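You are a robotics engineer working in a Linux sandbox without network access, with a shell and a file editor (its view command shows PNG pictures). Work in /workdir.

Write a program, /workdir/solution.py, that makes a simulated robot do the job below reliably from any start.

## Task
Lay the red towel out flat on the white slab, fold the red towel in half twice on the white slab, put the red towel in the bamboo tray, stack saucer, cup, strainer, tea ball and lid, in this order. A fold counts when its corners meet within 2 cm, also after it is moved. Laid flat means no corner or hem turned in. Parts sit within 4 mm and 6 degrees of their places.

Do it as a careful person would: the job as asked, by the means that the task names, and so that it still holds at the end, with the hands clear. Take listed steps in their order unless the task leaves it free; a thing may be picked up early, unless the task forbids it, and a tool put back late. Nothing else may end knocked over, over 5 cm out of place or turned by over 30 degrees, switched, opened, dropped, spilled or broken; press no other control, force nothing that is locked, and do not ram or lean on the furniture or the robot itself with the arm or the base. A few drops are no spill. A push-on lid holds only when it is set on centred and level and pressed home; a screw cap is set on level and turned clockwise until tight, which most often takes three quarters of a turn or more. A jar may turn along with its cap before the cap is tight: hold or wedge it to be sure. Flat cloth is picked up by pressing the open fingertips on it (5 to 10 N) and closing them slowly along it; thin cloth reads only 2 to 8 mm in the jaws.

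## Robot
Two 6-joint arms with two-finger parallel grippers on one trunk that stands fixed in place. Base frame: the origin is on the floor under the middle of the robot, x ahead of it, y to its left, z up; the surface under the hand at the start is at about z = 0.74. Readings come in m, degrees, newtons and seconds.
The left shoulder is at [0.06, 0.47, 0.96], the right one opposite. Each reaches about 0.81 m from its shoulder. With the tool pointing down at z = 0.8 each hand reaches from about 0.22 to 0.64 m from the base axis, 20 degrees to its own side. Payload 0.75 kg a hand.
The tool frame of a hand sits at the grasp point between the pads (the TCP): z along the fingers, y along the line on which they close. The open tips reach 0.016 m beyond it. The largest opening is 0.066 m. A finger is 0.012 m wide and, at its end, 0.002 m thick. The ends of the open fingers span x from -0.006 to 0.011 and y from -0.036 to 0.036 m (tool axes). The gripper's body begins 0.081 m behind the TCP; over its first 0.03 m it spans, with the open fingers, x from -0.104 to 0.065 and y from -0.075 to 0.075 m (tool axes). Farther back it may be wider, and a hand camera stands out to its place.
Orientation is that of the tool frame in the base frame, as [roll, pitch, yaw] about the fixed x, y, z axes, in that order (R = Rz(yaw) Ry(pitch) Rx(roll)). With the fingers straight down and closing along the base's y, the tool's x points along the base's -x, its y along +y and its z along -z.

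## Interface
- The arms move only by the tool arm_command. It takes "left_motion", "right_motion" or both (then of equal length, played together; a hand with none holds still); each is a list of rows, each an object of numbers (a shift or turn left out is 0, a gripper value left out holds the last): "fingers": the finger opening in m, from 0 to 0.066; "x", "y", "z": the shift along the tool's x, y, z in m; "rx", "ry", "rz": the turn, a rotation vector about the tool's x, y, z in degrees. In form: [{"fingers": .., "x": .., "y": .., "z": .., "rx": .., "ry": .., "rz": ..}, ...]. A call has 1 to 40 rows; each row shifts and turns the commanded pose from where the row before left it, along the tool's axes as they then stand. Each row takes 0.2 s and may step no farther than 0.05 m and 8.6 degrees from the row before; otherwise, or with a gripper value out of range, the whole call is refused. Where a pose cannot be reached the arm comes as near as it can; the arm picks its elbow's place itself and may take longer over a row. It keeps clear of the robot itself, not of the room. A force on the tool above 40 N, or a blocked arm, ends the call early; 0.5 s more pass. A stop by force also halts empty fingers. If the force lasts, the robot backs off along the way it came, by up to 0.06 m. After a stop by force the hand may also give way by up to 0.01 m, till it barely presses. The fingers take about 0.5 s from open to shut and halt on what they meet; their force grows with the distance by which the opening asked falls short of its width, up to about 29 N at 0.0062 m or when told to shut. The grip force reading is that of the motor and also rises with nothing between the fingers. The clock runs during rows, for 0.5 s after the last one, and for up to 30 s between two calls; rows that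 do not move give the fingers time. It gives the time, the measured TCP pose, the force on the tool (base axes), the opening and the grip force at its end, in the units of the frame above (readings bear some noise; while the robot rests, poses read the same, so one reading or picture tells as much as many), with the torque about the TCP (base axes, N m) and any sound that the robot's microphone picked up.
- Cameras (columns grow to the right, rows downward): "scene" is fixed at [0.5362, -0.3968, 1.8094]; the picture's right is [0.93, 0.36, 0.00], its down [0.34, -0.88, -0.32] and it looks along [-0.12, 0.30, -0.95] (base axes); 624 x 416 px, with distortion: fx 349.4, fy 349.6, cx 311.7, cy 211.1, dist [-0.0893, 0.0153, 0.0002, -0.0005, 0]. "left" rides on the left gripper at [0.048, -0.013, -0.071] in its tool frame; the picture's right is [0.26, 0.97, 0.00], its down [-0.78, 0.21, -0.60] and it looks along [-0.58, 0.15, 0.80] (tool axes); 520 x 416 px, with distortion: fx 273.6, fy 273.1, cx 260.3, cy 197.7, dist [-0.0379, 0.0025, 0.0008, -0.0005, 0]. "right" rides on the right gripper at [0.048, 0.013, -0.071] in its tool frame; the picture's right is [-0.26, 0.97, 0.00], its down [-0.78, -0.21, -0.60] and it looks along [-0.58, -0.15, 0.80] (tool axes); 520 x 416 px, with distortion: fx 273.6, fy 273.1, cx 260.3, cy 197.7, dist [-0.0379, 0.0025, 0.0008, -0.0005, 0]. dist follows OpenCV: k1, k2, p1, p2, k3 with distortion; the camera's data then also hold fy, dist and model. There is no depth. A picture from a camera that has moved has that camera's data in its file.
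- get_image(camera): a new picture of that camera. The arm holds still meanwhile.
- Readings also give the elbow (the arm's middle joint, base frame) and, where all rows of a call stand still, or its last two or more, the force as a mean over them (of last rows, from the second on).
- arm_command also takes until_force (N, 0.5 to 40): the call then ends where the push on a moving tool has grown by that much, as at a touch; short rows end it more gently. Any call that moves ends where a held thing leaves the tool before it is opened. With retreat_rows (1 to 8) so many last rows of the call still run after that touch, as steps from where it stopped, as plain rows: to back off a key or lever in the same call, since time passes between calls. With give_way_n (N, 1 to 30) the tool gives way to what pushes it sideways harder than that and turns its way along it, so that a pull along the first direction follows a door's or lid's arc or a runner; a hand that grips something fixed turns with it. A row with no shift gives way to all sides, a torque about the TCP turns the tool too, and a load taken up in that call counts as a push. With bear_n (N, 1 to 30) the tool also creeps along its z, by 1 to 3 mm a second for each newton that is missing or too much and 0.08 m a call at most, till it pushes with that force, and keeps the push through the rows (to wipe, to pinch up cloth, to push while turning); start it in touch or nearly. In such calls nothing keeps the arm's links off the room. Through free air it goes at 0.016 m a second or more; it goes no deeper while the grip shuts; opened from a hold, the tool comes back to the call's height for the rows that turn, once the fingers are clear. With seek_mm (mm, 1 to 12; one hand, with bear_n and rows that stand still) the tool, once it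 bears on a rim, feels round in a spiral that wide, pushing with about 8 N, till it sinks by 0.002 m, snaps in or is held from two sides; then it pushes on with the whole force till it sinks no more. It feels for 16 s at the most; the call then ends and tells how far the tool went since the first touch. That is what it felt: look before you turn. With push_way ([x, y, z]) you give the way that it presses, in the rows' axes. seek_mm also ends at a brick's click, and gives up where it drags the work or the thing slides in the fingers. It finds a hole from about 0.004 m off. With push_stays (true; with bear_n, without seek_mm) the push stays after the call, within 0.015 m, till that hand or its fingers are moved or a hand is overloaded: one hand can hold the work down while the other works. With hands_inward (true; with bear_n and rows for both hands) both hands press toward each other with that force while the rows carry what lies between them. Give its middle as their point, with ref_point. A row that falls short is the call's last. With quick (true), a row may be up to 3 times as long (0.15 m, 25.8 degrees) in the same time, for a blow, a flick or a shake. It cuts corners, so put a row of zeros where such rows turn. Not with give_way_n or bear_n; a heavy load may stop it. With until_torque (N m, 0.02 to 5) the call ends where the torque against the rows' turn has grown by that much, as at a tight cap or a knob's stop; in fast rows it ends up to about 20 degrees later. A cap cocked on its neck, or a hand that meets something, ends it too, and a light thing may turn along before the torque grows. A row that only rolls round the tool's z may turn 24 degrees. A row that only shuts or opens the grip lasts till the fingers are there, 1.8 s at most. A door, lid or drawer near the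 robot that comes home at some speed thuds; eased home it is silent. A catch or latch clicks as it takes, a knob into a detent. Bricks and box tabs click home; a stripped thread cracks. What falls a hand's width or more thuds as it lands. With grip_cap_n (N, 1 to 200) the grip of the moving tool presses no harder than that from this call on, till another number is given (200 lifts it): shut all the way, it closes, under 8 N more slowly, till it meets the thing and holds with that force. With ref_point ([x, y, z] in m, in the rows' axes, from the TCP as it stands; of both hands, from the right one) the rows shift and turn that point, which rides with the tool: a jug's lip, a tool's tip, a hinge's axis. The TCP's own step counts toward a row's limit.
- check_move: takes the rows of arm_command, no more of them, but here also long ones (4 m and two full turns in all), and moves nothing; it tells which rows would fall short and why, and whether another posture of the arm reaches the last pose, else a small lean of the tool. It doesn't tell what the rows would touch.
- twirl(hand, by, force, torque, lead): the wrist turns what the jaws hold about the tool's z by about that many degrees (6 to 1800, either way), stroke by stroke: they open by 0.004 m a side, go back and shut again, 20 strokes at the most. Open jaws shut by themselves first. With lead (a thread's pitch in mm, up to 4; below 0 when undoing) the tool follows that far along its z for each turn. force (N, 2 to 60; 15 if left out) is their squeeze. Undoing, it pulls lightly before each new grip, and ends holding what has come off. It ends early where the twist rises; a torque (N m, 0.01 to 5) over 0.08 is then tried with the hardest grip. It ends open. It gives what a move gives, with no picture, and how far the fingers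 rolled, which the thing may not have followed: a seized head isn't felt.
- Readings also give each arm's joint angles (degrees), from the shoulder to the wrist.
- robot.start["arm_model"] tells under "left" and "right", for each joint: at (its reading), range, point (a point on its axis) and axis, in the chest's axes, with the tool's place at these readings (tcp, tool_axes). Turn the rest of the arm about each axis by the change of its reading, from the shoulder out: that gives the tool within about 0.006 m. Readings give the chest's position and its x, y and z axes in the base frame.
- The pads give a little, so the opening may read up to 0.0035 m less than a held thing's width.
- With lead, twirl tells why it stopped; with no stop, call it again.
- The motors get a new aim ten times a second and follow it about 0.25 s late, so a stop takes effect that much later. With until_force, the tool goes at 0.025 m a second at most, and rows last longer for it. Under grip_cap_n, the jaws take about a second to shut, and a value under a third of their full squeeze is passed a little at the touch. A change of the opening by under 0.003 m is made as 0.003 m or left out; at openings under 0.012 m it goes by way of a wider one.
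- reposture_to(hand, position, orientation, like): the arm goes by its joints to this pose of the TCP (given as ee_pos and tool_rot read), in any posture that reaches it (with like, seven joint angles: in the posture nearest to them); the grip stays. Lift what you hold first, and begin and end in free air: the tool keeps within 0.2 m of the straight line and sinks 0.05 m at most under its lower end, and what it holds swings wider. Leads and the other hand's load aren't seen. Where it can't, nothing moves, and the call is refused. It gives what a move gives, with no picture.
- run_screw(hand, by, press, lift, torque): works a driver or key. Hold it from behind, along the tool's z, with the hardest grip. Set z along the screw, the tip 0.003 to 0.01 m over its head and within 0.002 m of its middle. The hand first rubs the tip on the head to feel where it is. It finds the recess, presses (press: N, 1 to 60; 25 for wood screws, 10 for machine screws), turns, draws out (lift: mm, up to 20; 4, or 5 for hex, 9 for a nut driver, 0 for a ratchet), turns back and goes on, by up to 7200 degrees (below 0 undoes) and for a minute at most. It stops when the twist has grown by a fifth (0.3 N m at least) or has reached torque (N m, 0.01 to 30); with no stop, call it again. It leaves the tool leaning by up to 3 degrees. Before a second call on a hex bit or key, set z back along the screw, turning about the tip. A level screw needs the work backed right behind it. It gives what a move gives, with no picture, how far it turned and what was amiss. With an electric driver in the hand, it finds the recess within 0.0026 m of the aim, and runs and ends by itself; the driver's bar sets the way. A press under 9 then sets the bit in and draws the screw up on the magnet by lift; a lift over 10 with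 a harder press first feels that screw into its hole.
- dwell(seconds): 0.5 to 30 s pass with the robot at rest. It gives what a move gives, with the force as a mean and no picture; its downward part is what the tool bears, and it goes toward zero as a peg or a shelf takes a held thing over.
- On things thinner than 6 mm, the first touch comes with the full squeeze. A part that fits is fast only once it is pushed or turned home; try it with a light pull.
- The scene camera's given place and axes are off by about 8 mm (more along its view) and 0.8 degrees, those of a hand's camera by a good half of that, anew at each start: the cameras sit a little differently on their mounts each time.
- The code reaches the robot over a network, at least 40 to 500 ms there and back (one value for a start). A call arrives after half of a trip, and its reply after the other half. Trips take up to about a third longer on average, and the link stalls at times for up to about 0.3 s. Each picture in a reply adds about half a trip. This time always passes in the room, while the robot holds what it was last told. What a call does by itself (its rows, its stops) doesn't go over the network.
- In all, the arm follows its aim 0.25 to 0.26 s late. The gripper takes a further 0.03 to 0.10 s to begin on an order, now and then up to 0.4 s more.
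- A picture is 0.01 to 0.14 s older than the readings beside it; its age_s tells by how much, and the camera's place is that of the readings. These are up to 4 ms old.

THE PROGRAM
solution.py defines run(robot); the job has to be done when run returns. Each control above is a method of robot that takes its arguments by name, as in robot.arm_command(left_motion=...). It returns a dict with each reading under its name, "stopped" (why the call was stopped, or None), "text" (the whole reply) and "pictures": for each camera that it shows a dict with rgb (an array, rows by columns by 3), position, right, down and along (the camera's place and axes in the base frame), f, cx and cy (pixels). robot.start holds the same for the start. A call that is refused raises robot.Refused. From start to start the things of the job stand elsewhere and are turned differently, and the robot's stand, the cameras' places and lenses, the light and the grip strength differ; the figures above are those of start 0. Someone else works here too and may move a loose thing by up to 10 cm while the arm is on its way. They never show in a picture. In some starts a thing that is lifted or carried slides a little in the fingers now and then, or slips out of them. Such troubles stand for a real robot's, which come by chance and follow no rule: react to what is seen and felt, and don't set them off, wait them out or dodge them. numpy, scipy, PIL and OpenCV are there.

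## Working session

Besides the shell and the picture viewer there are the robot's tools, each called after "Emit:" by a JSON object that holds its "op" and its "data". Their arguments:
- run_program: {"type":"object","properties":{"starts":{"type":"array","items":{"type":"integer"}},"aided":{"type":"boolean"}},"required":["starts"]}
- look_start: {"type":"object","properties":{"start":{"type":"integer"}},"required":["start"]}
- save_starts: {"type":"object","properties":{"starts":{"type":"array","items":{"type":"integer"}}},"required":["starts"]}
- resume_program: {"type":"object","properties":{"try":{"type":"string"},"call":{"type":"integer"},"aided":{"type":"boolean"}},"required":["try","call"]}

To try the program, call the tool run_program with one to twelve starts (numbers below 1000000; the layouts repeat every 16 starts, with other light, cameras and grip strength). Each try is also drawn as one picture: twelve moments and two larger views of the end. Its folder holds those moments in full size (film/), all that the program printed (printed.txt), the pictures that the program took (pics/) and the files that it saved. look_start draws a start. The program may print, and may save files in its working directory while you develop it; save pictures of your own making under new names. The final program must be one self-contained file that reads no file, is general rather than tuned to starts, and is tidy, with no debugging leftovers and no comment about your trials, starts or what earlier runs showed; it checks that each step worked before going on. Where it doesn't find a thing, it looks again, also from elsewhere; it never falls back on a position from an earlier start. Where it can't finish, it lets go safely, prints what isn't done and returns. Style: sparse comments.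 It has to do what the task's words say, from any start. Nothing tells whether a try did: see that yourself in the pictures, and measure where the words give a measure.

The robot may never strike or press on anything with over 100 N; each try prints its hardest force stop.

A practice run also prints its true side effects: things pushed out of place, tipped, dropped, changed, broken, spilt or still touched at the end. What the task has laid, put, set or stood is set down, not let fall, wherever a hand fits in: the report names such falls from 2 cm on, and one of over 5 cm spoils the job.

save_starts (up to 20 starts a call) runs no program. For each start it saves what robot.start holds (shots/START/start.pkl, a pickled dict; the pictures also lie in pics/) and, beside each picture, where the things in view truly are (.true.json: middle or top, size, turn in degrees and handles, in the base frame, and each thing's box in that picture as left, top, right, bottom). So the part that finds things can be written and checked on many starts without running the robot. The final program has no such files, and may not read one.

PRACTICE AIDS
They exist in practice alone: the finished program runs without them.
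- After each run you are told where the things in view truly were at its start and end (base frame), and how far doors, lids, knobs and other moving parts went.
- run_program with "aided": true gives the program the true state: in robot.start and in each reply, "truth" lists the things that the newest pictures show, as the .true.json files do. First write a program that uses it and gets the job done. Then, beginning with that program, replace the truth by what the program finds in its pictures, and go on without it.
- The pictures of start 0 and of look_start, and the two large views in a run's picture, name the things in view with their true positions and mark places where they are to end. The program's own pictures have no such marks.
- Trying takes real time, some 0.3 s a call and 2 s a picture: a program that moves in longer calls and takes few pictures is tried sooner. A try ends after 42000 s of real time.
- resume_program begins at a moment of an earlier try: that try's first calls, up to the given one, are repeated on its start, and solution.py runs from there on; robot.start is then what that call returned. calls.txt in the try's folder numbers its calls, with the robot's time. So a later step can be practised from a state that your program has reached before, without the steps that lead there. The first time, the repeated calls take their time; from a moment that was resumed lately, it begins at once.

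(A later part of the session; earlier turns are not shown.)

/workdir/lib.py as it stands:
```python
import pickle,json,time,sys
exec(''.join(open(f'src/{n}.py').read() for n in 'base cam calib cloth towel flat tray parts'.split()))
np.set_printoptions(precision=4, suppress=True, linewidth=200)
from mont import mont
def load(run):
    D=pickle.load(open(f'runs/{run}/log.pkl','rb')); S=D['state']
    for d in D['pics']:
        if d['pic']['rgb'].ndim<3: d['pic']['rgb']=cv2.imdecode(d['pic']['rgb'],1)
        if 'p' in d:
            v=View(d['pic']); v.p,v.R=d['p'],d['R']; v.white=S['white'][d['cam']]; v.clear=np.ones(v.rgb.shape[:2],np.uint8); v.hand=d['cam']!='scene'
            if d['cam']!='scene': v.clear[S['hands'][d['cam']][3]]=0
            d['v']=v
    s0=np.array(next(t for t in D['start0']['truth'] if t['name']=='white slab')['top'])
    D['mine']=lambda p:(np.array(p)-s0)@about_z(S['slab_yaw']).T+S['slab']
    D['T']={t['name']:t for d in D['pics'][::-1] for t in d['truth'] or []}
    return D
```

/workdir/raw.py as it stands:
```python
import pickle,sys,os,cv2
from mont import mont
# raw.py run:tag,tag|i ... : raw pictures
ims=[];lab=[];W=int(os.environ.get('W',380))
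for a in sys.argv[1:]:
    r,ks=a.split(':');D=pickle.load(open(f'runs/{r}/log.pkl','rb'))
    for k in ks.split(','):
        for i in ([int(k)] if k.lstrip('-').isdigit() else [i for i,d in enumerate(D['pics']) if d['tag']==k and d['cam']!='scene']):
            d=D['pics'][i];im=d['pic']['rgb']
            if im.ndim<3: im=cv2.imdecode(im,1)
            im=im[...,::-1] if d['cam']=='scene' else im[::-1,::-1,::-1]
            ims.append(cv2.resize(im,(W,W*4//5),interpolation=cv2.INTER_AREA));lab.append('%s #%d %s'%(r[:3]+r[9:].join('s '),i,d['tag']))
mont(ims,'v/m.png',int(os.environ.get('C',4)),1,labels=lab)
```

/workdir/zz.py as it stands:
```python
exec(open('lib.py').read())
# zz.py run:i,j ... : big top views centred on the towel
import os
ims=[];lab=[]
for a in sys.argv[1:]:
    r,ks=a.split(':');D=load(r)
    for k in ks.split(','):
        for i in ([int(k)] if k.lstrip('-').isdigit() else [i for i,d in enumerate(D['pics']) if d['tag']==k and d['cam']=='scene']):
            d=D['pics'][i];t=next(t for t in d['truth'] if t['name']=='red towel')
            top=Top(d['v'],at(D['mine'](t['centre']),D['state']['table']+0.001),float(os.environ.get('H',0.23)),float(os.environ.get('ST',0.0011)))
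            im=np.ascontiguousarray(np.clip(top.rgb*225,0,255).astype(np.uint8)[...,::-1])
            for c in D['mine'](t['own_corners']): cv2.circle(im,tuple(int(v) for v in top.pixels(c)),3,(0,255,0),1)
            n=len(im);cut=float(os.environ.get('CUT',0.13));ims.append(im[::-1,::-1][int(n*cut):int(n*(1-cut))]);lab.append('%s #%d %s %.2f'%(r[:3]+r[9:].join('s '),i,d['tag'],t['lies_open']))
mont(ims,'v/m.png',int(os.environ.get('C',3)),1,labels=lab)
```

View /workdir/v/m.png

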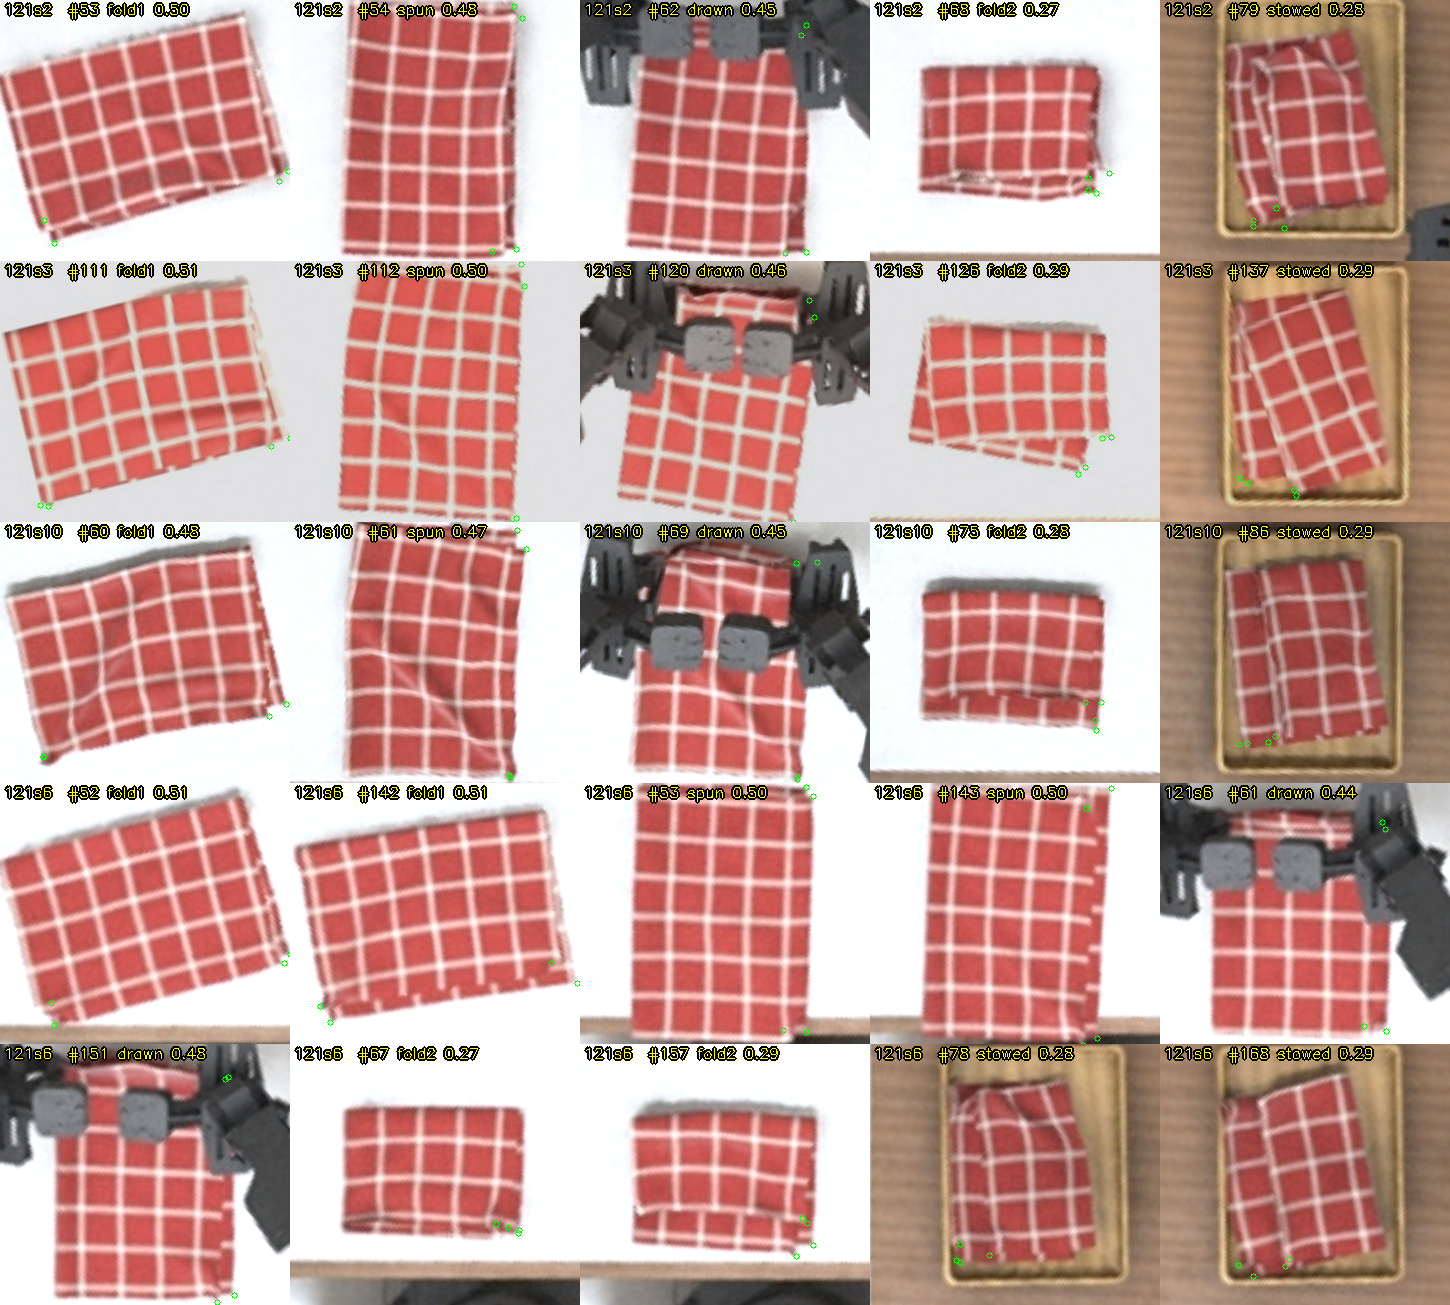

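```bash
cd /workdir && for s in 2 3 10 6; do echo "=== $s"; awk '/^spun/{p=1} /^spine shut/{p=0} p' runs/121_start$s/mine.txt | grep -E "^(taken|drawn|jaws|fold2|   pleat|    corner)" | sed 's/pairs.*all [0-9]*//' | cut -c1-190; done; W=300 C=5 python3 raw.py 121_start2:packet 121_start3:packet 121_start10:packet 121_start6:packet
```

```text
=== 2
    corner left [539.  76.] yaw 179 legs 58
    corner right [ 535. -107.] yaw 177 legs 46
   pleat left 24 0.0136 [-3.1  2.   2. ] [-10.1   5.8   9.8]
   pleat right 16 0.0113 [-3.6 -0.3  3.3] [-8.6 -6.1  6.5]
taken t=310  [[267, 95, 4], [269, 71, 2], [23, 81, 4], [30, 75, 14]] hands [32, -74, 3] [32, 71, 5] 0.0026 0.0023
drawn t=313  [[14, 85, 4], [15, 62, 2], [-236, 83, 38], [-225, 77, 42]] hands [-228, -74, 29] [-228, 73, 33] 0.0026 0.0023
jaws t=319  [[14, 85, 5], [15, 65, 4], [-41, 88, 29], [-27, 78, 23]] hands [-32, -74, 15] [-33, 73, 15] 0.0026 0.0023
jaws t=321  [[15, 85, 4], [11, 75, 4], [-30, 97, 34], [-20, 68, 31]] hands [-46, -76, 22] [-47, 75, 24] 0.0342 0.0336
jaws t=324  [[15, 85, 4], [11, 75, 4], [-22, 99, 21], [-12, 72, 16]] hands [3, -76, 49] [2, 76, 50] 0.0162 0.0157
jaws t=328  [[17, 83, 5], [13, 73, 4], [0, 88, 6], [0, 73, 5]] hands [-17, -77, 5] [-16, 75, 6] 0.0 0.0
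jaws t=331  [[16, 85, 4], [13, 76, 4], [-6, 99, 14], [-1, 76, 12]] hands [-15, -77, 69] [-16, 76, 69] 0.0 0.0
fold2 t=335  [[10, 1, 4], [8, -8, 4], [-12, 15, 14], [-6, -8, 12]]
=== 3
    corner left [551.  68.] yaw 176 legs 57
    corner right [ 543. -108.] yaw 178 legs 56
   pleat left 33.0 0.0116 [-2.7  1.5  5.8] [-9.   4.5  5.2]
   pleat right 16 0.0116 [-2.9  3.5  3.4] [-8.7 -5.5  9.3]
taken t=956  [[275, 90, 2], [267, 96, 5], [31, 78, 6], [43, 84, 20]] hands [30, -65, 16] [32, 65, 3] 0.0028 0.003
drawn t=959  [[29, 66, 2], [22, 72, 5], [-223, 77, 36], [-205, 84, 35]] hands [-229, -69, 40] [-225, 66, 29] 0.0028 0.0028
jaws t=966  [[31, 64, 2], [23, 70, 6], [-25, 80, 24], [-16, 93, 13]] hands [-33, -71, 15] [-31, 69, 14] 0.0028 0.0028
jaws t=968  [[31, 64, 2], [24, 70, 5], [-53, 79, 37], [-19, 94, 21]] hands [-45, -72, 23] [-43, 72, 22] 0.034 0.0344
jaws t=971  [[31, 64, 2], [24, 71, 5], [-13, 86, 9], [-12, 97, 1]] hands [4, -72, 50] [4, 71, 49] 0.016 0.0164
jaws t=975  [[34, 63, 2], [27, 70, 4], [-7, 84, 2], [-7, 96, 1]] hands [-16, -73, 7] [-15, 70, 4] 0.0 0.0
jaws t=978  [[35, 63, 2], [27, 70, 5], [-6, 87, 9], [-8, 97, 1]] hands [-14, -72, 70] [-14, 73, 68] 0.0 0.0
fold2 t=983  [[23, -16, 2], [15, -10, 5], [-18, 8, 9], [-20, 18, 1]]
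=== 10
    corner left [544.  73.] yaw 175 legs 56
    corner right [ 530. -110.] yaw 175 legs 40
   pleat left 25.0 0.0136 [-0.3 -1.8  4.6] [-8.6  4.5  5.8]
   pleat right 16 0.0119 [-3.1  0.6  2.2] [-7.6 -3.5  8.5]
taken t=416  [[29, 70, 18], [26, 90, 20], [268, 101, 18], [264, 100, 1]] hands [33, -68, 10] [32, 71, 3] 0.0031 0.0027
drawn t=419  [[-222, 71, 43], [-225, 94, 44], [15, 86, 19], [12, 86, 1]] hands [-225, -70, 37] [-226, 73, 30] 0.0027 0.0027
jaws t=426  [[-24, 73, 26], [-24, 96, 26], [15, 84, 19], [12, 86, 1]] hands [-31, -73, 15] [-31, 72, 16] 0.0024 0.0027
jaws t=428  [[-19, 68, 31], [-24, 86, 34], [19, 87, 13], [10, 87, 1]] hands [-47, -77, 24] [-47, 76, 23] 0.0337 0.0343
jaws t=432  [[-11, 75, 11], [-11, 92, 11], [19, 87, 13], [11, 86, 1]] hands [1, -78, 48] [2, 77, 49] 0.0156 0.0163
jaws t=436  [[-6, 74, 4], [-7, 92, 5], [22, 88, 9], [13, 86, 1]] hands [-18, -77, 6] [-18, 77, 5] 0.0 0.0
jaws t=439  [[-6, 74, 9], [-8, 92, 10], [23, 88, 9], [13, 86, 1]] hands [-17, -77, 69] [-17, 77, 68] 0.0 0.0
fold2 t=443  [[-11, -11, 9], [-13, 7, 10], [18, 3, 9], [7, 1, 1]]
=== 6
    corner left [557.  78.] yaw 181 legs 54
    corner right [ 553. -112.] yaw 177 legs 43
   pleat left 30.0 0.013 [-4.8 -0.9  4. ] [-7.5  3.8  8.9]
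   pleat right 16 0.0133 [-5.7  1.   3.2] [-4.4 -3.4  7.9]
taken t=360  [[30, 89, 21], [30, 84, 2], [263, 93, 5], [259, 68, 3]] hands [32, -71, 9] [30, 72, 4] 0.0047 0.0042
drawn t=363  [[-220, 90, 46], [-227, 86, 29], [2, 96, 5], [-2, 71, 3]] hands [-226, -73, 32] [-226, 74, 30] 0.0044 0.0029
jaws t=371  [[-22, 92, 26], [-34, 89, 13], [-4, 97, 4], [-7, 72, 3]] hands [-33, -73, 19] [-33, 75, 15] 0.0044 0.0029
jaws t=374  [[-15, 81, 42], [-22, 74, 35], [-3, 97, 4], [-8, 70, 3]] hands [-49, -84, 22] [-49, 84, 22] 0.0338 0.0343
jaws t=378  [[5, 91, 24], [-6, 81, 24], [4, 94, 3], [-2, 68, 3]] hands [-1, -82, 48] [0, 82, 48] 0.0156 0.0164
jaws t=383  [[9, 94, 16], [5, 83, 17], [6, 94, 3], [1, 68, 3]] hands [-21, -83, 5] [-23, 84, 7] 0.0 0.0
jaws t=386  [[12, 93, 19], [5, 82, 24], [8, 95, 5], [3, 69, 3]] hands [-19, -84, 68] [-20, 84, 68] 0.0 0.0
fold2 t=392  [[5, 8, 19], [-2, -3, 24], [1, 10, 5], [-4, -16, 3]]
    corner left [559.  82.] yaw 178 legs 55
    corner right [ 552. -112.] yaw 178 legs 58
   pleat left 30.0 0.0127 [-3.2  1.   3.9] [-12.7   6.4   4.9]
   pleat right 16 0.0127 [-0.6  0.9  3.5] [-11.9  -7.8   5.2]
taken t=979  [[277, 74, 14], [271, 92, 1], [31, 85, 18], [32, 82, 19]] hands [30, -74, 10] [34, 73, 6] 0.0081 0.0029
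drawn t=983  [[21, 88, 14], [13, 105, 1], [-227, 90, 47], [-224, 87, 48]] hands [-232, -80, 39] [-229, 78, 37] 0.0081 0.0029
jaws t=991  [[28, 84, 14], [18, 104, 1], [-26, 92, 22], [-25, 89, 23]] hands [-33, -79, 15] [-33, 78, 16] 0.0081 0.0029
jaws t=994  [[30, 84, 14], [19, 105, 1], [-22, 94, 27], [-22, 87, 25]] hands [-46, -79, 26] [-45, 80, 24] 0.0341 0.0335
jaws t=997  [[30, 84, 14], [20, 105, 1], [-14, 94, 16], [-12, 88, 5]] hands [4, -79, 50] [4, 79, 50] 0.0161 0.0156
jaws t=1003  [[33, 86, 14], [22, 105, 1], [-4, 95, 4], [-8, 91, 3]] hands [-18, -79, 6] [-20, 79, 8] 0.0 0.0
jaws t=1006  [[36, 86, 13], [23, 105, 1], [-1, 97, 6], [-6, 92, 5]] hands [-15, -80, 69] [-15, 81, 70] 0.0 0.0
fold2 t=1011  [[23, -9, 13], [10, 10, 1], [-14, 2, 6], [-19, -3, 5]]
```

View /workdir/v/m.png

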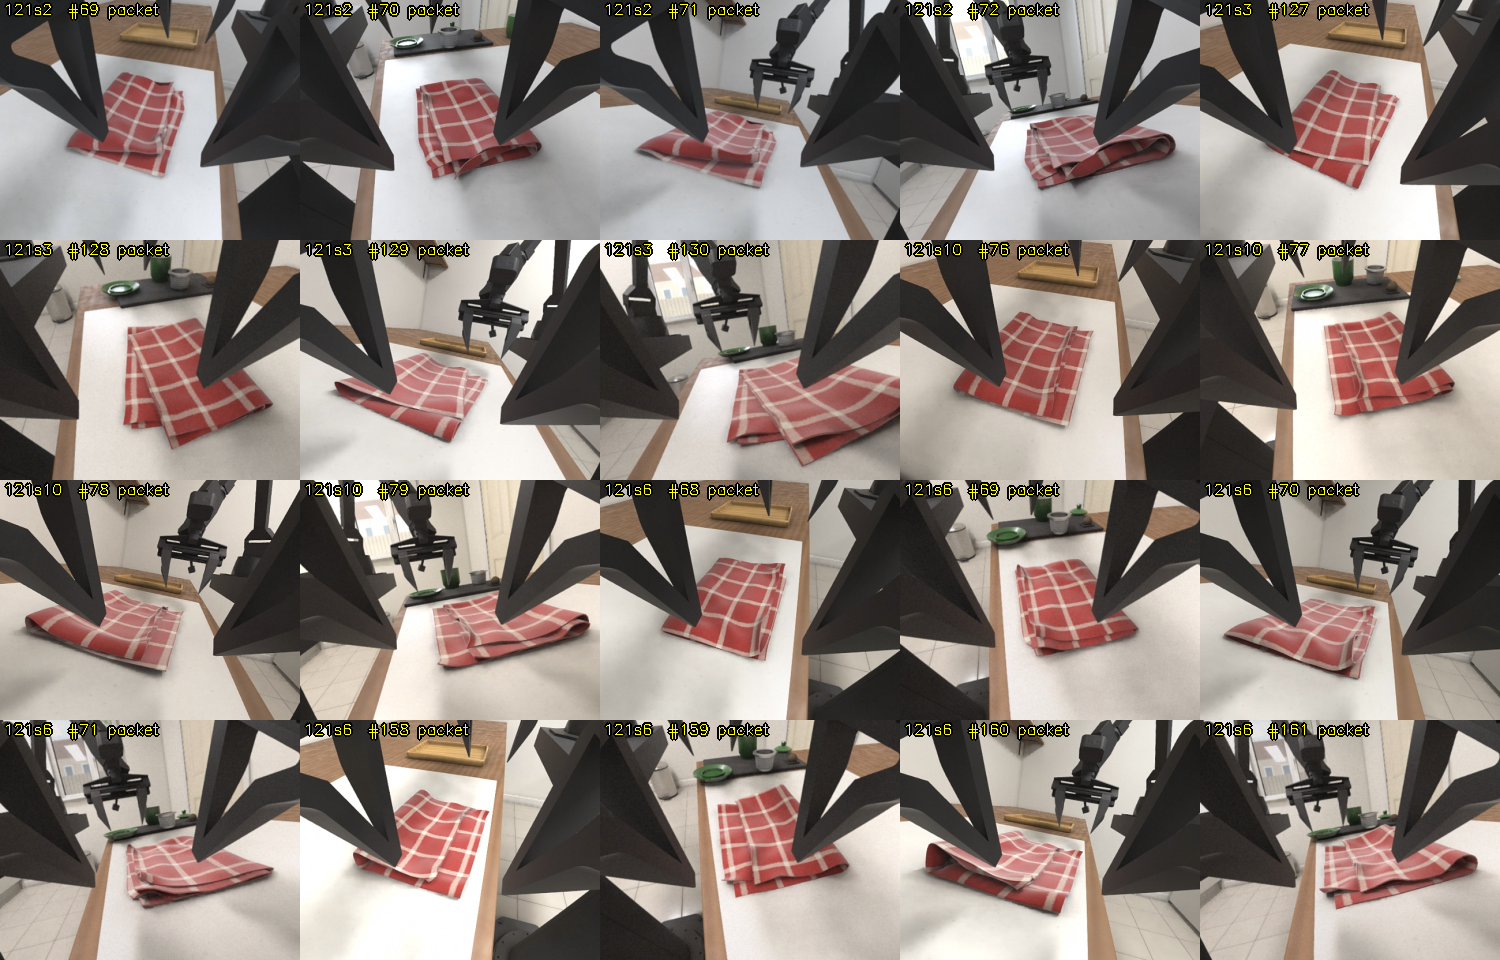

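```bash
cd /workdir && for s in 1 4 7 11 12 2 3 6 8 10; do echo "=== $s"; awk '/^FLAT/{p=1} p; /^(FAILED|fold1)/{p=0}' runs/121_start$s/mine.txt | grep -vE "border|^  \[|call not played|^over|sheet" | sed 's/pairs.*all [0-9]*//' | cut -c1-170; done
```

```text
=== 1
FLAT 0.95 0.753 214.9
    corner left [553. 109.] yaw -95 legs 35
    corner right [281. 128.] yaw -91 legs 49
   pleat left 12.0 0.0113 [-6.7  2.9  1. ] [ 9.9 -6.4  4.3]
   pleat right 22 0.0128 [-2.8 -4.5  1. ] [ 3.4 17.   0.9]
taken t=241  [[18, 140, 1], [371, 132, 1], [389, -136, 7], [-3, -129, 12]] hands [24, 117, 1] [24, -114, 8] 0.0008 0.0
FAILED  ['first_fold 1473'] 240.8
FLAT 0.94 0.753 561.2
    corner left [546. 112.] yaw -97 legs 25
    corner right [276. 124.] yaw -87 legs 51
   pleat left 10.0 0.0124 [-6.2  1.9  0.8] [11.3 -7.9  4. ]
   pleat right 22 0.0124 [ 0.1 -3.6  0.2] [ 4.9 15.1  1.3]
taken t=588  [[387, -90, 1], [-5, -133, 4], [14, 142, 1], [351, 179, 10]] hands [25, 115, 1] [27, -114, 6] 0.0019 0.0
FAILED  ['first_fold 1473'] 588.1
FLAT 0.94 0.75 860.0
    corner left [538. 137.] yaw -89 legs 35
    corner right [269. 134.] yaw -85 legs 48
   pleat left 3.0 0.0126 [-3.5  2.4  0.1] [11.9 -7.3  4.4]
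   pleat right 22 0.0124 [-2.3 -1.3  0.4] [-2.2 -9.5 11.6]
taken t=884  [[377, 134, 6], [9, 131, 1], [-8, -127, 1], [381, -136, 1]] hands [28, 116, 4] [27, -113, 0] 0.0021 0.0
FAILED  ['first_fold 1473'] 883.8
=== 4
FLAT 0.96 0.758 341.1
    corner left [537. 118.] yaw -94 legs 39
    corner right [265. 121.] yaw -90 legs 46
   pleat left 6.0 0.0129 [-0.4 -0.4 -0.3] [ 8.8 -7.   4.1]
   pleat right 22 0.0125 [-2.1  0.1  2.7] [ 5.1 16.2  6. ]
taken t=366  [[386, -143, 7], [13, -129, 2], [30, 126, 32], [382, 103, 1]] hands [30, 113, 0] [27, -111, 3] 0.0015 0.0019
hang t=379  [[-44, -131, 23], [-69, -125, 385], [-57, 125, 427], [-67, 128, 32]] hands [-58, 113, 397] [-58, -113, 404] 0.0015 0.0015
land t=384  [[-10, -124, 5], [164, -119, 171], [177, 119, 223], [12, 152, 4]]
   landed [ 0.0446 -0.0525  0.    ] -10.0 12.829196727094748
hang t=393  [[-43, -119, 19], [-63, -123, 381], [-54, 122, 430], [-36, 146, 38]] hands [-55, 112, 401] [-53, -112, 399] 0.0015 0.0015
land t=398  [[-10, -113, 6], [168, -120, 166], [179, 113, 226], [18, 162, 3]]
   landed [ 0.047  -0.0499  0.    ] -10.0 13.177622989246393
hang t=407  [[-48, -121, 18], [-63, -122, 379], [-54, 124, 427], [-49, 148, 34]] hands [-55, 114, 399] [-53, -111, 399] 0.0015 0.0015
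land t=412  [[-7, -115, 6], [168, -120, 167], [177, 118, 222], [13, 160, 3]]
   landed [ 0.0509 -0.0475  0.    ] -8.0 14.819003776893496
FAILED  ['first_fold 1481'] 416.1
=== 7
FLAT 0.97 0.761 475.3
    corner left [518. 120.] yaw -90 legs 34
    corner right [250. 127.] yaw -92 legs 28
   pleat left 0 0.0426 [-14.6   0.5  -0.8] [ 0.7 -0.5 27. ]
   pleat right 22 0.0426 [-16.3   1.5  27.1] [1.2 4.7 1.6]
taken t=505  [[20, 140, 1], [379, 156, 1], [392, -117, 8], [6, -123, 21]] hands [24, 114, 0] [10, -111, 27] 0.0021 0.0
FAILED  ['first_fold 1473'] 505.0
=== 11
FLAT 0.98 0.754 166.3
    corner left [563. 121.] yaw -93 legs 40
    corner right [285. 124.] yaw -89 legs 47
   pleat left 13.0 0.011 [-0.7  1.9  1. ] [ 6.4 -3.8  3.6]
   pleat right 22 0.0126 [-2.6 -1.2  2.5] [ 3.8 12.8  6.5]
taken t=191  [[27, 131, 6], [382, 125, 1], [387, -143, 7], [-6, -130, 11]] hands [29, 119, 2] [25, -117, 3] 0.0018 0.0
FAILED  ['first_fold 1473'] 191.2
=== 12
FLAT 0.97 0.75 413.2
    corner left [539. 135.] yaw -90 legs 40
    corner right [264. 122.] yaw -84 legs 48
   pleat left 3.0 0.013 [-3.5  2.1  0.5] [ 6.5 -2.5 11.9]
   pleat right 22 0.0127 [-1.6 -1.5  3.3] [-2.5 -6.1 16.3]
taken t=449  [[382, -147, 4], [22, -127, 12], [28, 131, 30], [388, 129, 4]] hands [28, 118, 7] [25, -115, 4] 0.0032 0.0046
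   SLIP [(0.0018, array([0.525 , 0.0593, 1.1389])), (0.0004, array([0.2895, 0.0471, 1.1378]))]
FAILED  ['first_fold 1474', 'lead 1418', 'draw 877'] 454.8
=== 2
FLAT 0.96 0.756 212.7
    corner left [540. 140.] yaw -91 legs 36
    corner right [269. 137.] yaw -87 legs 52
   pleat left 2.0 0.0113 [-3.   0.5 -0.3] [11.6 -8.2  2.7]
   pleat right 22 0.0122 [-3.1 -0.9  3.9] [-1.9 -8.1 11.9]
taken t=239  [[387, 133, 1], [26, 133, 1], [22, -135, 1], [384, -142, 1]] hands [27, 114, 0] [24, -114, 4] 0.0029 0.0026
hang t=251  [[-54, 142, 36], [-56, 131, 403], [-59, -139, 399], [-44, -126, 35]] hands [-59, 114, 401] [-56, -116, 401] 0.0026 0.0026
land t=257  [[3, 143, 5], [175, 129, 193], [174, -132, 187], [15, -127, 12]]
   landed [0.0036 0.0102 0.    ] 14.0 68.62661128289163
    over left [294.  77.] yaw 16 legs 47
    over right [ 358. -156.] yaw 14 legs 14
    over left [294.  77.] yaw 14 legs 29
    over right [ 367. -185.] yaw 16 legs 24
    over left [294.  61.] yaw 17 legs 10
    over right [ 368. -185.] yaw 17 legs 31
jaws t=264  [[-7, 127, 7], [21, 130, 14], [17, -138, 9], [2, -144, 12]] hands [21, 114, 11] [20, -114, 10] 0.0026 0.0026
jaws t=266  [[-7, 127, 4], [13, 129, 1], [6, -137, 3], [2, -145, 10]] hands [5, 115, 8] [4, -114, 9] 0.0322 0.0325
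jaws t=268  [[-7, 127, 4], [13, 129, 2], [6, -137, 3], [2, -145, 11]] hands [-9, 115, 43] [-8, -114, 44] 0.0403 0.0403
jaws t=272  [[-6, 126, 1], [22, 129, 2], [-7, -128, 1], [3, -142, 12]] hands [18, 114, 2] [18, -112, 5] 0.0203 0.0194
jaws t=274  [[-7, 126, 5], [21, 129, 2], [-7, -132, 1], [1, -144, 11]] hands [16, 114, 58] [16, -114, 58] 0.0203 0.0194
fold1 t=278  [[-7, 126, 5], [21, 129, 2], [-7, -132, 1], [1, -144, 11]]
=== 3
FLAT 0.96 0.762 852.2
    corner left [546. 123.] yaw -96 legs 36
    corner right [276. 133.] yaw -92 legs 40
   pleat left 6.0 0.0124 [-1.5  3.4  1.6] [ 5.4 -3.5  4.6]
   pleat right 22 0.0128 [-3.5 -1.5  2.7] [-1.5 -8.3 12.7]
taken t=881  [[25, 131, 3], [380, 147, 4], [381, -129, 8], [26, -117, 19]] hands [27, 116, 2] [24, -114, 3] 0.0018 0.0016
hang t=894  [[-57, 128, 399], [-56, 143, 41], [-28, -122, 37], [-55, -122, 425]] hands [-60, 115, 400] [-56, -118, 407] 0.0018 0.0016
land t=900  [[177, 126, 199], [21, 149, 9], [10, -127, 1], [176, -113, 212]]
   landed [0.0165 0.0137 0.    ] 12.0 52.34707867431891
    over left [303.  84.] yaw 14 legs 31
    over right [ 354. -144.] yaw 12 legs 16
    over left [304.  82.] yaw 15 legs 13
    over right [ 357. -158.] yaw 13 legs 13
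    over left [292.  69.] yaw 23 legs 10
    over right [ 364. -179.] yaw 17 legs 8
jaws t=908  [[19, 131, 12], [-10, 126, 9], [4, -150, 1], [21, -116, 28]] hands [20, 116, 10] [21, -115, 12] 0.0018 0.0016
jaws t=910  [[-7, 132, 5], [-10, 127, 9], [4, -150, 1], [6, -125, 19]] hands [5, 116, 8] [5, -115, 10] 0.0316 0.0324
jaws t=912  [[-7, 132, 5], [-10, 127, 9], [4, -150, 1], [6, -125, 19]] hands [-9, 115, 44] [-10, -115, 45] 0.0396 0.0404
jaws t=915  [[-8, 133, 2], [-13, 128, 1], [4, -150, 1], [-1, -126, 1]] hands [17, 115, 3] [18, -115, 4] 0.0196 0.0204
jaws t=917  [[-9, 135, 2], [-13, 128, 3], [2, -151, 1], [-2, -127, 13]] hands [15, 115, 58] [14, -115, 57] 0.0196 0.0204
fold1 t=922  [[-9, 135, 2], [-13, 128, 3], [2, -151, 1], [-2, -127, 13]]
=== 6
FLAT 0.93 0.763 231.3
    corner left [575. 114.] yaw -93 legs 31
    corner right [313. 119.] yaw -91 legs 44
   pleat left 16 0.0122 [-2.5  3.4  2.2] [10.5 -7.1  4.6]
   pleat right 22 0.013 [-2.6 -2.3  6.6] [ -3.2 -11.5   7.8]
taken t=266  [[24, -139, 3], [386, -145, 5], [378, 121, 1], [27, 129, 1]] hands [28, 114, 3] [25, -110, 9] 0.0023 0.0021
hang t=280  [[-64, -141, 398], [-29, -123, 33], [-63, 134, 39], [-55, 125, 391]] hands [-56, 113, 397] [-56, -112, 400] 0.0023 0.0021
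land t=287  [[167, -135, 183], [6, -123, 3], [10, 140, 11], [178, 127, 187]]
   landed [0.0046 0.0104 0.    ] 14.0 63.713889700419244
    over left [310.  83.] yaw 14 legs 43
    over right [ 366. -147.] yaw 10 legs 14
    over left [309.  83.] yaw 15 legs 38
    over right [ 372. -165.] yaw 13 legs 13
    over left [302.  74.] yaw 17 legs 11
    over right [ 378. -177.] yaw 15 legs 35
jaws t=300  [[16, -140, 10], [0, -149, 3], [-4, 118, 10], [21, 127, 10]] hands [21, 112, 10] [22, -111, 12] 0.0023 0.0021
jaws t=302  [[5, -140, 6], [0, -151, 1], [-5, 118, 9], [8, 126, 2]] hands [7, 113, 7] [7, -112, 10] 0.0317 0.0325
jaws t=305  [[8, -141, 7], [1, -151, 1], [-7, 119, 7], [9, 126, 2]] hands [-7, 114, 41] [-7, -111, 46] 0.0398 0.0403
jaws t=309  [[-7, -140, 3], [0, -151, 1], [-7, 118, 1], [17, 118, 1]] hands [19, 112, 4] [20, -111, 6] 0.0198 0.0203
jaws t=312  [[-9, -142, 2], [-2, -152, 1], [-9, 120, 5], [16, 117, 4]] hands [16, 114, 57] [16, -112, 60] 0.0198 0.0203
fold1 t=317  [[-9, -142, 2], [-2, -152, 1], [-9, 120, 5], [16, 117, 4]]
FLAT 0.98 0.755 850.9
    corner left [565. 131.] yaw -90 legs 34
    corner right [291. 124.] yaw -88 legs 44
   pleat left 11.0 0.0127 [-2.1  2.3  1.6] [ 6.4 -5.1  4.9]
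   pleat right 22 0.013 [-2.7 -1.3  6.2] [ -2.9 -11.4   9.7]
taken t=884  [[32, 134, 12], [388, 122, 9], [388, -151, 5], [27, -115, 19]] hands [29, 117, 2] [25, -115, 7] 0.0049 0.0013
hang t=898  [[-57, 129, 395], [-29, 121, 42], [-36, -149, 35], [-57, -119, 417]] hands [-59, 114, 398] [-56, -121, 404] 0.0018 0.0013
land t=904  [[176, 130, 193], [24, 135, 1], [4, -138, 5], [171, -110, 205]]
   landed [0.0225 0.005  0.    ] 10.0 67.96249877613894
    over left [334.  78.] yaw 6 legs 40
    over right [ 376. -171.] yaw 10 legs 14
    over left [334.  78.] yaw 6 legs 33
    over right [ 381. -192.] yaw 14 legs 35
    over left [333.  66.] yaw 6 legs 10
    over right [ 375. -189.] yaw 10 legs 34
jaws t=917  [[22, 135, 11], [-5, 122, 1], [-8, -151, 6], [20, -114, 23]] hands [22, 117, 10] [20, -116, 10] 0.0018 0.0013
jaws t=920  [[15, 131, 15], [-4, 123, 1], [-9, -151, 5], [10, -131, 21]] hands [6, 117, 7] [5, -116, 10] 0.0322 0.0317
jaws t=922  [[15, 131, 16], [-4, 123, 1], [-9, -151, 5], [10, -131, 21]] hands [-8, 117, 43] [-9, -116, 45] 0.0403 0.0398
jaws t=926  [[13, 128, 14], [-5, 124, 1], [-8, -150, 2], [16, -124, 2]] hands [18, 116, 3] [19, -115, 6] 0.0203 0.02
jaws t=930  [[13, 132, 15], [-5, 125, 1], [-9, -150, 4], [17, -126, 14]] hands [16, 118, 57] [15, -116, 59] 0.0203 0.0198
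fold1 t=935  [[13, 132, 15], [-5, 125, 1], [-9, -150, 4], [17, -126, 14]]
=== 8
FLAT 0.94 0.755 256.1
    corner left [575. 104.] yaw -88 legs 34
    corner right [316. 103.] yaw -92 legs 48
   pleat left 16 0.0132 [ 1.4 -1.1  1.2] [ 11.9 -10.5   0.8]
   pleat right 22 0.0126 [-5.   0.6  6.3] [-1.9 -7.7 12.8]
taken t=286  [[29, 105, 32], [383, 112, 1], [379, -161, 3], [12, -121, 12]] hands [31, 107, 3] [24, -106, 7] 0.0022 0.0017
hang t=300  [[-64, 118, 424], [-29, 139, 39], [-27, -107, 16], [-71, -124, 392]] hands [-60, 110, 398] [-55, -109, 401] 0.0022 0.0014
land t=306  [[158, 104, 215], [28, 158, 4], [-15, -108, 1], [163, -120, 181]]
   landed [0.0205 0.0365 0.    ] 4.0 48.571800831501875
    over left [337.  73.] yaw 2 legs 10
    over right [ 355. -127.] yaw 6 legs 12
    over left [337.  60.] yaw 2 legs 8
    over right [ 355. -139.] yaw 4 legs 10
    over left [337.  96.] yaw 4 legs 0
    over right [ 355. -158.] yaw 2 legs 10
jaws t=317  [[20, 101, 45], [-6, 116, 4], [3, -155, 1], [14, -132, 3]] hands [21, 103, 16] [20, -106, 11] 0.0022 0.0014
jaws t=320  [[-10, 117, 4], [-6, 117, 2], [3, -155, 1], [8, -137, 3]] hands [5, 106, 10] [4, -107, 9] 0.0322 0.0314
jaws t=322  [[-10, 117, 4], [-6, 117, 2], [3, -155, 1], [8, -137, 3]] hands [-8, 105, 47] [-9, -107, 45] 0.04 0.0395
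jaws t=325  [[-10, 117, 5], [-6, 117, 2], [4, -154, 2], [10, -137, 4]] hands [19, 106, 6] [19, -106, 6] 0.0202 0.0196
jaws t=328  [[-10, 118, 4], [-6, 117, 2], [3, -155, 1], [7, -137, 3]] hands [16, 106, 61] [15, -108, 59] 0.0202 0.0196
fold1 t=333  [[-10, 118, 4], [-6, 117, 2], [3, -155, 1], [7, -137, 3]]
=== 10
FLAT 0.94 0.754 313.1
    corner left [532. 108.] yaw -94 legs 39
    corner right [269. 117.] yaw -92 legs 51
   pleat left 6.0 0.0126 [-2.9  1.8  1.8] [ 8.9 -5.7  5.1]
   pleat right 22 0.0129 [-3.7 -0.7  2.9] [-1.2 -4.7 11.3]
taken t=340  [[384, -128, 1], [23, -126, 12], [27, 122, 15], [385, 142, 4]] hands [27, 111, 2] [25, -110, 3] 0.002 0.002
hang t=352  [[-43, -142, 43], [-58, -131, 411], [-55, 125, 412], [-32, 121, 41]] hands [-59, 110, 400] [-57, -114, 403] 0.002 0.002
land t=358  [[14, -138, 5], [174, -126, 198], [175, 122, 210], [25, 134, 1]]
   landed [0.0213 0.0056 0.    ] 12.0 58.13762571767765
    over left [317.  50.] yaw 14 legs 9
    over right [ 361. -154.] yaw 12 legs 14
    over left [320.  38.] yaw 14 legs 7
    over right [ 364. -171.] yaw 8 legs 10
    over left [311.  76.] yaw 12 legs 0
    over right [ 369. -187.] yaw 8 legs 38
jaws t=367  [[1, -149, 6], [20, -127, 20], [21, 124, 24], [2, 124, 1]] hands [21, 110, 11] [21, -111, 11] 0.002 0.002
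jaws t=369  [[1, -150, 3], [-7, -126, 7], [8, 125, 27], [1, 123, 1]] hands [5, 112, 7] [5, -110, 10] 0.032 0.0323
jaws t=371  [[1, -150, 3], [-7, -126, 7], [8, 125, 27], [1, 123, 1]] hands [-8, 111, 42] [-8, -110, 45] 0.0401 0.0401
jaws t=374  [[2, -150, 4], [-6, -128, 1], [-4, 122, 15], [1, 123, 1]] hands [20, 111, 3] [18, -111, 4] 0.0201 0.0201
jaws t=376  [[1, -150, 3], [-8, -129, 4], [0, 124, 22], [1, 123, 1]] hands [17, 111, 59] [15, -111, 60] 0.0201 0.0201
fold1 t=381  [[1, -150, 3], [-8, -129, 4], [0, 124, 22], [1, 123, 1]]
```

```bash
cd /workdir && cat sum.sh; ./sum.sh 121 0 1 2 3 4 5 6 7 8 10 11 12 | cut -c1-900
```

```text
#!/bin/bash
# sum.sh run [starts]: one line per start
r=$1; shift
for d in $(if [ $# -gt 0 ]; then for s in "$@"; do echo /workdir/runs/${r}_start$s; done; else ls -d /workdir/runs/${r}_start* | sort -V; fi); do echo "== ${d##*start}: $(grep -E "  end |taut|SLIP|!!|swept|pinch|reach|\[state|\[laid|\[slid|failed|   corner [0-9]" $d/mine.txt | grep -v "^  \[taut" | sed -E 's/array//g; s/ t=[0-9]+\] \[\[.*\]\] open//; s/ top .*//; s/end \[[^]]*\] T( c. [0-9]+).*/E\1/; s/pinch (.)[^t]*t.*tilt ([0-9]+).*gap 0\.0([0-9.]*).*/\1\2g\3/; s/SLIP.*/SLIP/; s/T c/c/g; s/swept ([0-9]).*/S\1/; s/\[laid//; s/corner ([0-9]) \[\(([0-9.]+).*/k\1:\2/; s/corner ([0-9]) \[\]/k\1:-/' | cut -c1-40 | tr -d "'\n" | tr -s ' ')"; done
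== 0:  [state 0.25 r20g025 E c0 1 l0g025 taut 0.436 [c0 27, c2 14] E c3 2 l5g029 taut 0.312 [c3 21, c2 14] 0.82 S2 0.95 k0:1.8 k2:3.7 k1:0.8 k3:3.8 S2 0.96 0.95 k0:1.6 k2:0.8 k1:0.5 k3:- S3 0.97 k0:1.9 k2:0.4 k1:0.3 k3:- E c0 2 l0g019 E c1 14 r0g03 taut 0.315 [c0 27, c1 16] 0.98 S0 0.95 S2 0.95 0.95 k0:2.2 k2:9.2 k1:3.3 k3:0.9 0.95 k0:1.2 k2:9.5 k1:3.5 k3:0.5 E c3 31 l12g022 E c2 6 r0g089 taut 0.301 [c3 12, c2 14] 0.79 0.76 S1 0.9 S2 0.95 k0:2.9 k2:2.1 k1:10.0 k3:4.4 0.95 k0:3.2 k2:1.5 k1:8.1 k3:4.6 0.95 k0:2.7 k2:1.9 k1:7.6 k3:3.4 [state 0.95 r0g04 E c0 6 l1g013 taut 0.430 [c0 30, c2 29] E c1 0 r0g003 E c1 7 r0g019 taut 0.304 [c0 30, c1 33] 0.94 k0:0.9 k2:4.7 k1:0.7 k3:1.7 S0 0.95 k0:2.3 k2:6.9 k1:0.5 k3:4.6 E c3 16 l19g024 E c2 8 r0g022 taut 0.339 [c3 10, c2 12] 0.84 S1 0.96 k0:2.0 k2:4.3 k1:- k3:2.9 S1 0.95 0.95 k0:1.9 k2:1.7 k1:9.0 k3:3.0 E c0 1 l0g019 E c1 2 r0g E c1 9 r0g109 taut 0
== 1:  [state 0.24 r20g032 E c0 2 l0g015 taut 0.434 [c0 31, c2 29] E c3 10 l0g021 taut 0.315 [c3 25, c2 30] 0.92 S2 0.94 k0:0.2 k2:4.1 k1:8.2 k3:1.3 0.95 k0:1.2 k2:3.9 k1:8.0 k3:1.2 0.95 k0:0.4 k2:4.8 k1:7.0 k3:1.2 [slid 0.96 [state 0.97 r0g019 E c2 2 l4g019 E c0 61 r0g023 taut 0.401 [c2 27, c0 59] E c0 10 r0g019 taut 0.430 [c2 27, c0 29] E c1 10 l2g021 taut 0.330 [c1 7, c0 30] 0.75 0.73 S2 0.91 S2 0.91 S2 0.92 S2 0.92 0.91 S3 0.91 S0 0.94 k0:0.8 k2:1.1 k1:0.6 k3:5.8 [slid 0.97 [state 0.95 r0g027 E c2 4 l0g038 E c0 49 r33g053 taut 0.406 [c2 31, c0 24] E c0 31 r5g021 taut 0.423 [c2 31, c0 18] E c3 14 r0g021 taut 0.315 [c2 30, c3 17] 0.72 S1 0.71 S2 0.76 S2 0.85 S2 0.95 0.94 k0:1.6 k2:1.4 k1:0.5 k3:1.5 [slid 0.97
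== 2:  [state 0.23 l24g101 E c0 2 r0g02 taut 0.426 [c2 9, c0 21] E c3 14 r0g023 taut 0.318 [c2 9, c3 24] 0.79 S2 0.83 S1 0.84 S2 0.98 k0:0.4 k2:1.0 k1:6.0 k3:1.2 0.96 [slid 1.0!! hands 6 mm apart 301.6!! hands 6 mm apart 303.4!! hands 4 mm apart 304.4!! hands 6 mm apart 305.4!! hands 9 mm apart 306.6!! hands 6 mm apart 308.7!! hands 7 mm apart 309.9!! hands 4 mm apart 312.6!! hands 11 mm apart 317.7!! hands 11 mm apart 319.1!! hands 11 mm apart 321.1!! hands 11 mm apart 324.0!! hands 11 mm apart 328.5
== 3:  [state 0.22 r25g022 E c0 2 l0g02 taut 0.432 [c0 26, c2 40] E c3 17 l0g03 taut 0.314 [c3 17, c2 40] 0.86 S1 0.99 k0:0.4 k2:1.0 k1:10.8 k3:- 0.99 k0:0.1 k2:0.2 k1:6.0 k3:- S3 0.95 S3 0.94 S2 0.95 S2 0.95 S1 0.95 E c0 1 l0g022 E c1 16 r0g E c1 16 r0g026 taut 0.302 [c0 17, c1 33] 0.82 S2 0.88 S1 0.9 S2 0.95 0.93 S2 0.94 S2 0.97 S1 0.96 S1 0.96 S1 0.95 E c3 3 l0g02 E c2 2 r0g018 taut 0.315 [c3 12, c2 12] 0.86 S1 0.87 S2 0.87 S1 0.87 S2 0.87 S1 0.97 k0:0.5 k2:2.2 k1:7.1 k3:1.1 [state 0.97 r0g016 E c3 18 l0g028 taut 0.431 [c3 10, c1 18] E c2 1 r0g016 taut 0.323 [c3 10, c2 10] 0.74 0.72 S1 0.83 S2 0.85 S1 0.96 k0:1.6 k2:2.1 k1:0.4 k3:0.6 S2 0.96 k0:1.6 k2:1.2 k1:1.2 k3:1.3 0.96 [slid 0.97!! hands 9 mm apart 942.8!! hands 11 mm apart 945.7!! hands 3 mm apart 955.9!! hands -6 mm apart 958.8!! hands 3 mm apart 964.2!! hands 3 mm apart 965.6!! hands 3 mm apart 967.8!! hands 3 mm apart 970.8!!
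== 4:  [state 0.22 l18g027 E c0 1 r0g023 taut 0.430 [c2 18, c0 20] E c3 4 r0g019 taut 0.323 [c2 18, c3 21] 0.8 0.79 S1 0.81 S1 0.91 S1 0.9 S2 0.91 S2 0.91 S0 0.89 E c1 5 l0g019 E c0 5 r0g019 taut 0.318 [c1 25, c0 28] 0.85 S2 0.96 k0:0.2 k2:0.9 k1:0.5 k3:2.4 [slid 0.98!! call not played 420.0 None [left han [state 0.27 r0g049 E c3 2 l11g023 E c1 31 r27g095 taut 0.345 [c0 3, c1 8] E c1 31 r28g027 taut 0.346 [c0 3, c1 17] E c2 36 r6g023 taut 0.295 [c0 4, c2 14] 0.44 [state 0.44 l0g084 E c2 22 r0g106 taut 0.380 [c0 28, c2 30] E c1 83 r12g027 taut 0.356 [c0 79, c2 64] E c1 21 r0g023 taut 0.320 [c0 73, c1 22] 0.32
== 5:  [state 0.2 l15g02 E c2 3 r0g02 taut 0.435 [c0 19, c2 28] E c3 19 l19g037 taut 0.314 [c3 27, c2 28] 0.79 0.74 S1 0.83 S2 0.79 S1 0.86 S3 0.83 S0 0.84 S2 0.83 S1 0.86 S2 0.83 0.82 S1 0.87 E c0 2 l11g02 E c1 17 r0g027 taut 0.305 [c0 25, c1 2] 0.85 S1 0.88 S2 0.96 k0:0.2 k2:7.3 k1:1.0 k3:1.1 0.95 0.95 k0:0.6 k2:4.7 k1:0.6 k3:0.7 S0 0.93 k0:0.3 k2:4.2 k1:0.9 k3:2.0 S0 0.94 k0:7.0 k2:4.9 k1:0.3 k3:1.2 E c3 17 l20g02 E c2 6 r17g02 taut 0.298 [c3 20, c2 11] 0.77 0.72 S2 0.74 S1 0.77 S2 0.75 S1 0.75 S2 0.74 S1 0.76 S2 0.77 S1 0.8 S2 0.79
== 6:  [state 0.19 r30g029 E c0 2 l14g023 taut 0.422 [c0 30, c2 30] E c1 1 r0g01 taut 0.339 [c0 28, c1 3] 0.81 S2 0.92 S1 0.95 k0:2.3 k2:0.1 k1:0.2 k3:1.7 0.93 [slid 0.96!! hands 8 mm apart 363.2 [state 0.28 r0g099 E c2 4 r0g021 E c0 8 l15g023 taut 0.434 [c0 21, c2 31] E c3 17 l14g047 taut 0.319 [c3 25, c2 31] 0.79 S2 0.86 S1 0.95 k0:2.0 k2:6.7 k1:8.0 k3:1.6 0.95 k0:1.8 k2:7.2 k1:5.6 k3:0.8 0.95 k0:1.1 k2:9.0 k1:5.9 k3:0.7 S2 0.92 k0:1.8 k2:9.0 k1:4.9 k3:0.5 S1 0.94 0.92 S0 0.92 S0 0.92 S3 0.98 k0:1.5 k2:1.5 k1:6.6 k3:1.0 [slid 0.98!! hands 12 mm apart 982.7
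== 7:  [state 0.25 l8g024 E c2 1 r0g018 taut 0.423 [c0 25, c2 10] E c1 1 r0g E c1 1 r0g024 taut 0.289 [c0 25, c1 33] 0.39 [state 0.39 r0g027 E c3 10 l17g E c3 11 l20g03 taut 0.355 [c3 38, c1 34] E c3 19 l0g045 taut 0.401 [c3 17, c1 34] E c2 1 r0g021 taut 0.322 [c3 16, c2 14] 0.69 0.66 S1 0.73 S1 0.73 S1 0.68 S2 0.7 S2 0.73 S2 0.73 S1 0.97 k0:1.7 k2:0.5 k1:3.3 k3:1.5 [slid 0.97!! call not played 496.4 None ["right ha!! call not played 497.6 None ["right ha!! call not played 498.5 None ["right ha!! call not played 499.4 None ["right ha!! call not played 500.2 None ["right ha!! call not played 501.1 None ["right ha!! call not played 503.1 None ["right ha!! call not played 504.1 None ["right ha!! call not played 505.0 None ["right ha [state 0.95 r0g018 E c2 4 l10g018 E c0 17 r0g018 taut 0.434 [c2 18, c0 29] E c1 11 l0g021 taut 0.324 [c1 15, c0 29] 0.71
== 8:  [state 0.19 r23g022 E c0 5 l15g022 taut 0.434 [c0 27, c2 29] E c3 16 l20g022 taut 0.331 [c3 21, c2 20] 0.69 0.66 S1 0.71 S2 0.74 S1 0.83 S2 0.94 k0:1.1 k2:1.8 k1:3.8 k3:0.5 [slid 0.95!! hands 7 mm apart 377.4
== 10:  [state 0.27 E c1 55 l19g099 E c0 3 r0g024 E c2 2 l0g037 taut 0.429 [c2 18, c0 22] E c1 15 l6g024 taut 0.323 [c1 28, c0 22] 0.79 0.83 S1 0.91 S1 0.9 S1 0.91 S2 0.9 S0 0.91 S3 0.94 k0:1.6 k2:0.6 k1:0.3 k3:3.2 [slid 0.95!! hands 9 mm apart 406.2!! hands 8 mm apart 408.3!! hands 7 mm apart 409.4!! hands 7 mm apart 410.4!! hands 9 mm apart 411.5!! hands 11 mm apart 416.4!! hands 1 mm apart 419.1!! hands 11 mm apart 424.7!! hands 11 mm apart 426.1!! hands 11 mm apart 428.4!! hands 11 mm apart 431.5!! hands 11 mm apart 436.1
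== 11:  [state 0.24 r33g022 E c0 3 l0g02 taut 0.434 [c0 27, c2 15] E c3 16 l0g026 taut 0.343 [c3 19, c2 15] 0.98 k0:2.9 k2:1.6 k1:9.2 k3:0.9 0.98 k0:2.1 k2:1.5 k1:6.4 k3:0.4 [slid 1.0 [state 0.97 r0g r0g028 E c2 4 r0g038 E c0 25 out of reach [ 0.5036 -0.0769 0.7402 [state 0.2 r22g05 [state 0.14 E c1 27 r0g056 E c2 75 r0g032 [state 0.18 r27g072 [state 0.14 r0g05 [state 0.14 r12g08 [state 0.14 r0g068
== 12:  [state 0.23 l24g025 E c0 0 r5g022 taut 0.427 [c2 19, c0 24] E c3 12 r2g015 taut 0.305 [c2 23, c3 2] 0.91 S1 0.9 S1 0.86 S2 0.92 S2 0.94 S2 0.94 0.93 S2 0.93 E c1 4 l0g019 E c0 1 r5g019 taut 0.316 [c1 23, c0 16] 0.87 S1 0.88 S2 0.94 S1 0.99 k0:0.4 k2:0.3 k1:0.4 k3:2.0 0.97 [slid 1.0 SLIP [state 0.18 l4g112 E c0 50 l0g04 [state 0.16 l13g019 [state 0.13 E c0 62 l0g079 E c0 47 out of reach [0.5519 0.089 0.7398]
```

```bash
cd /workdir && H=.26 ST=.0028 C=8 CUT=0.12 python3 zz.py 121_start0:laid 121_start5:laid
```

```text
(no output)
```

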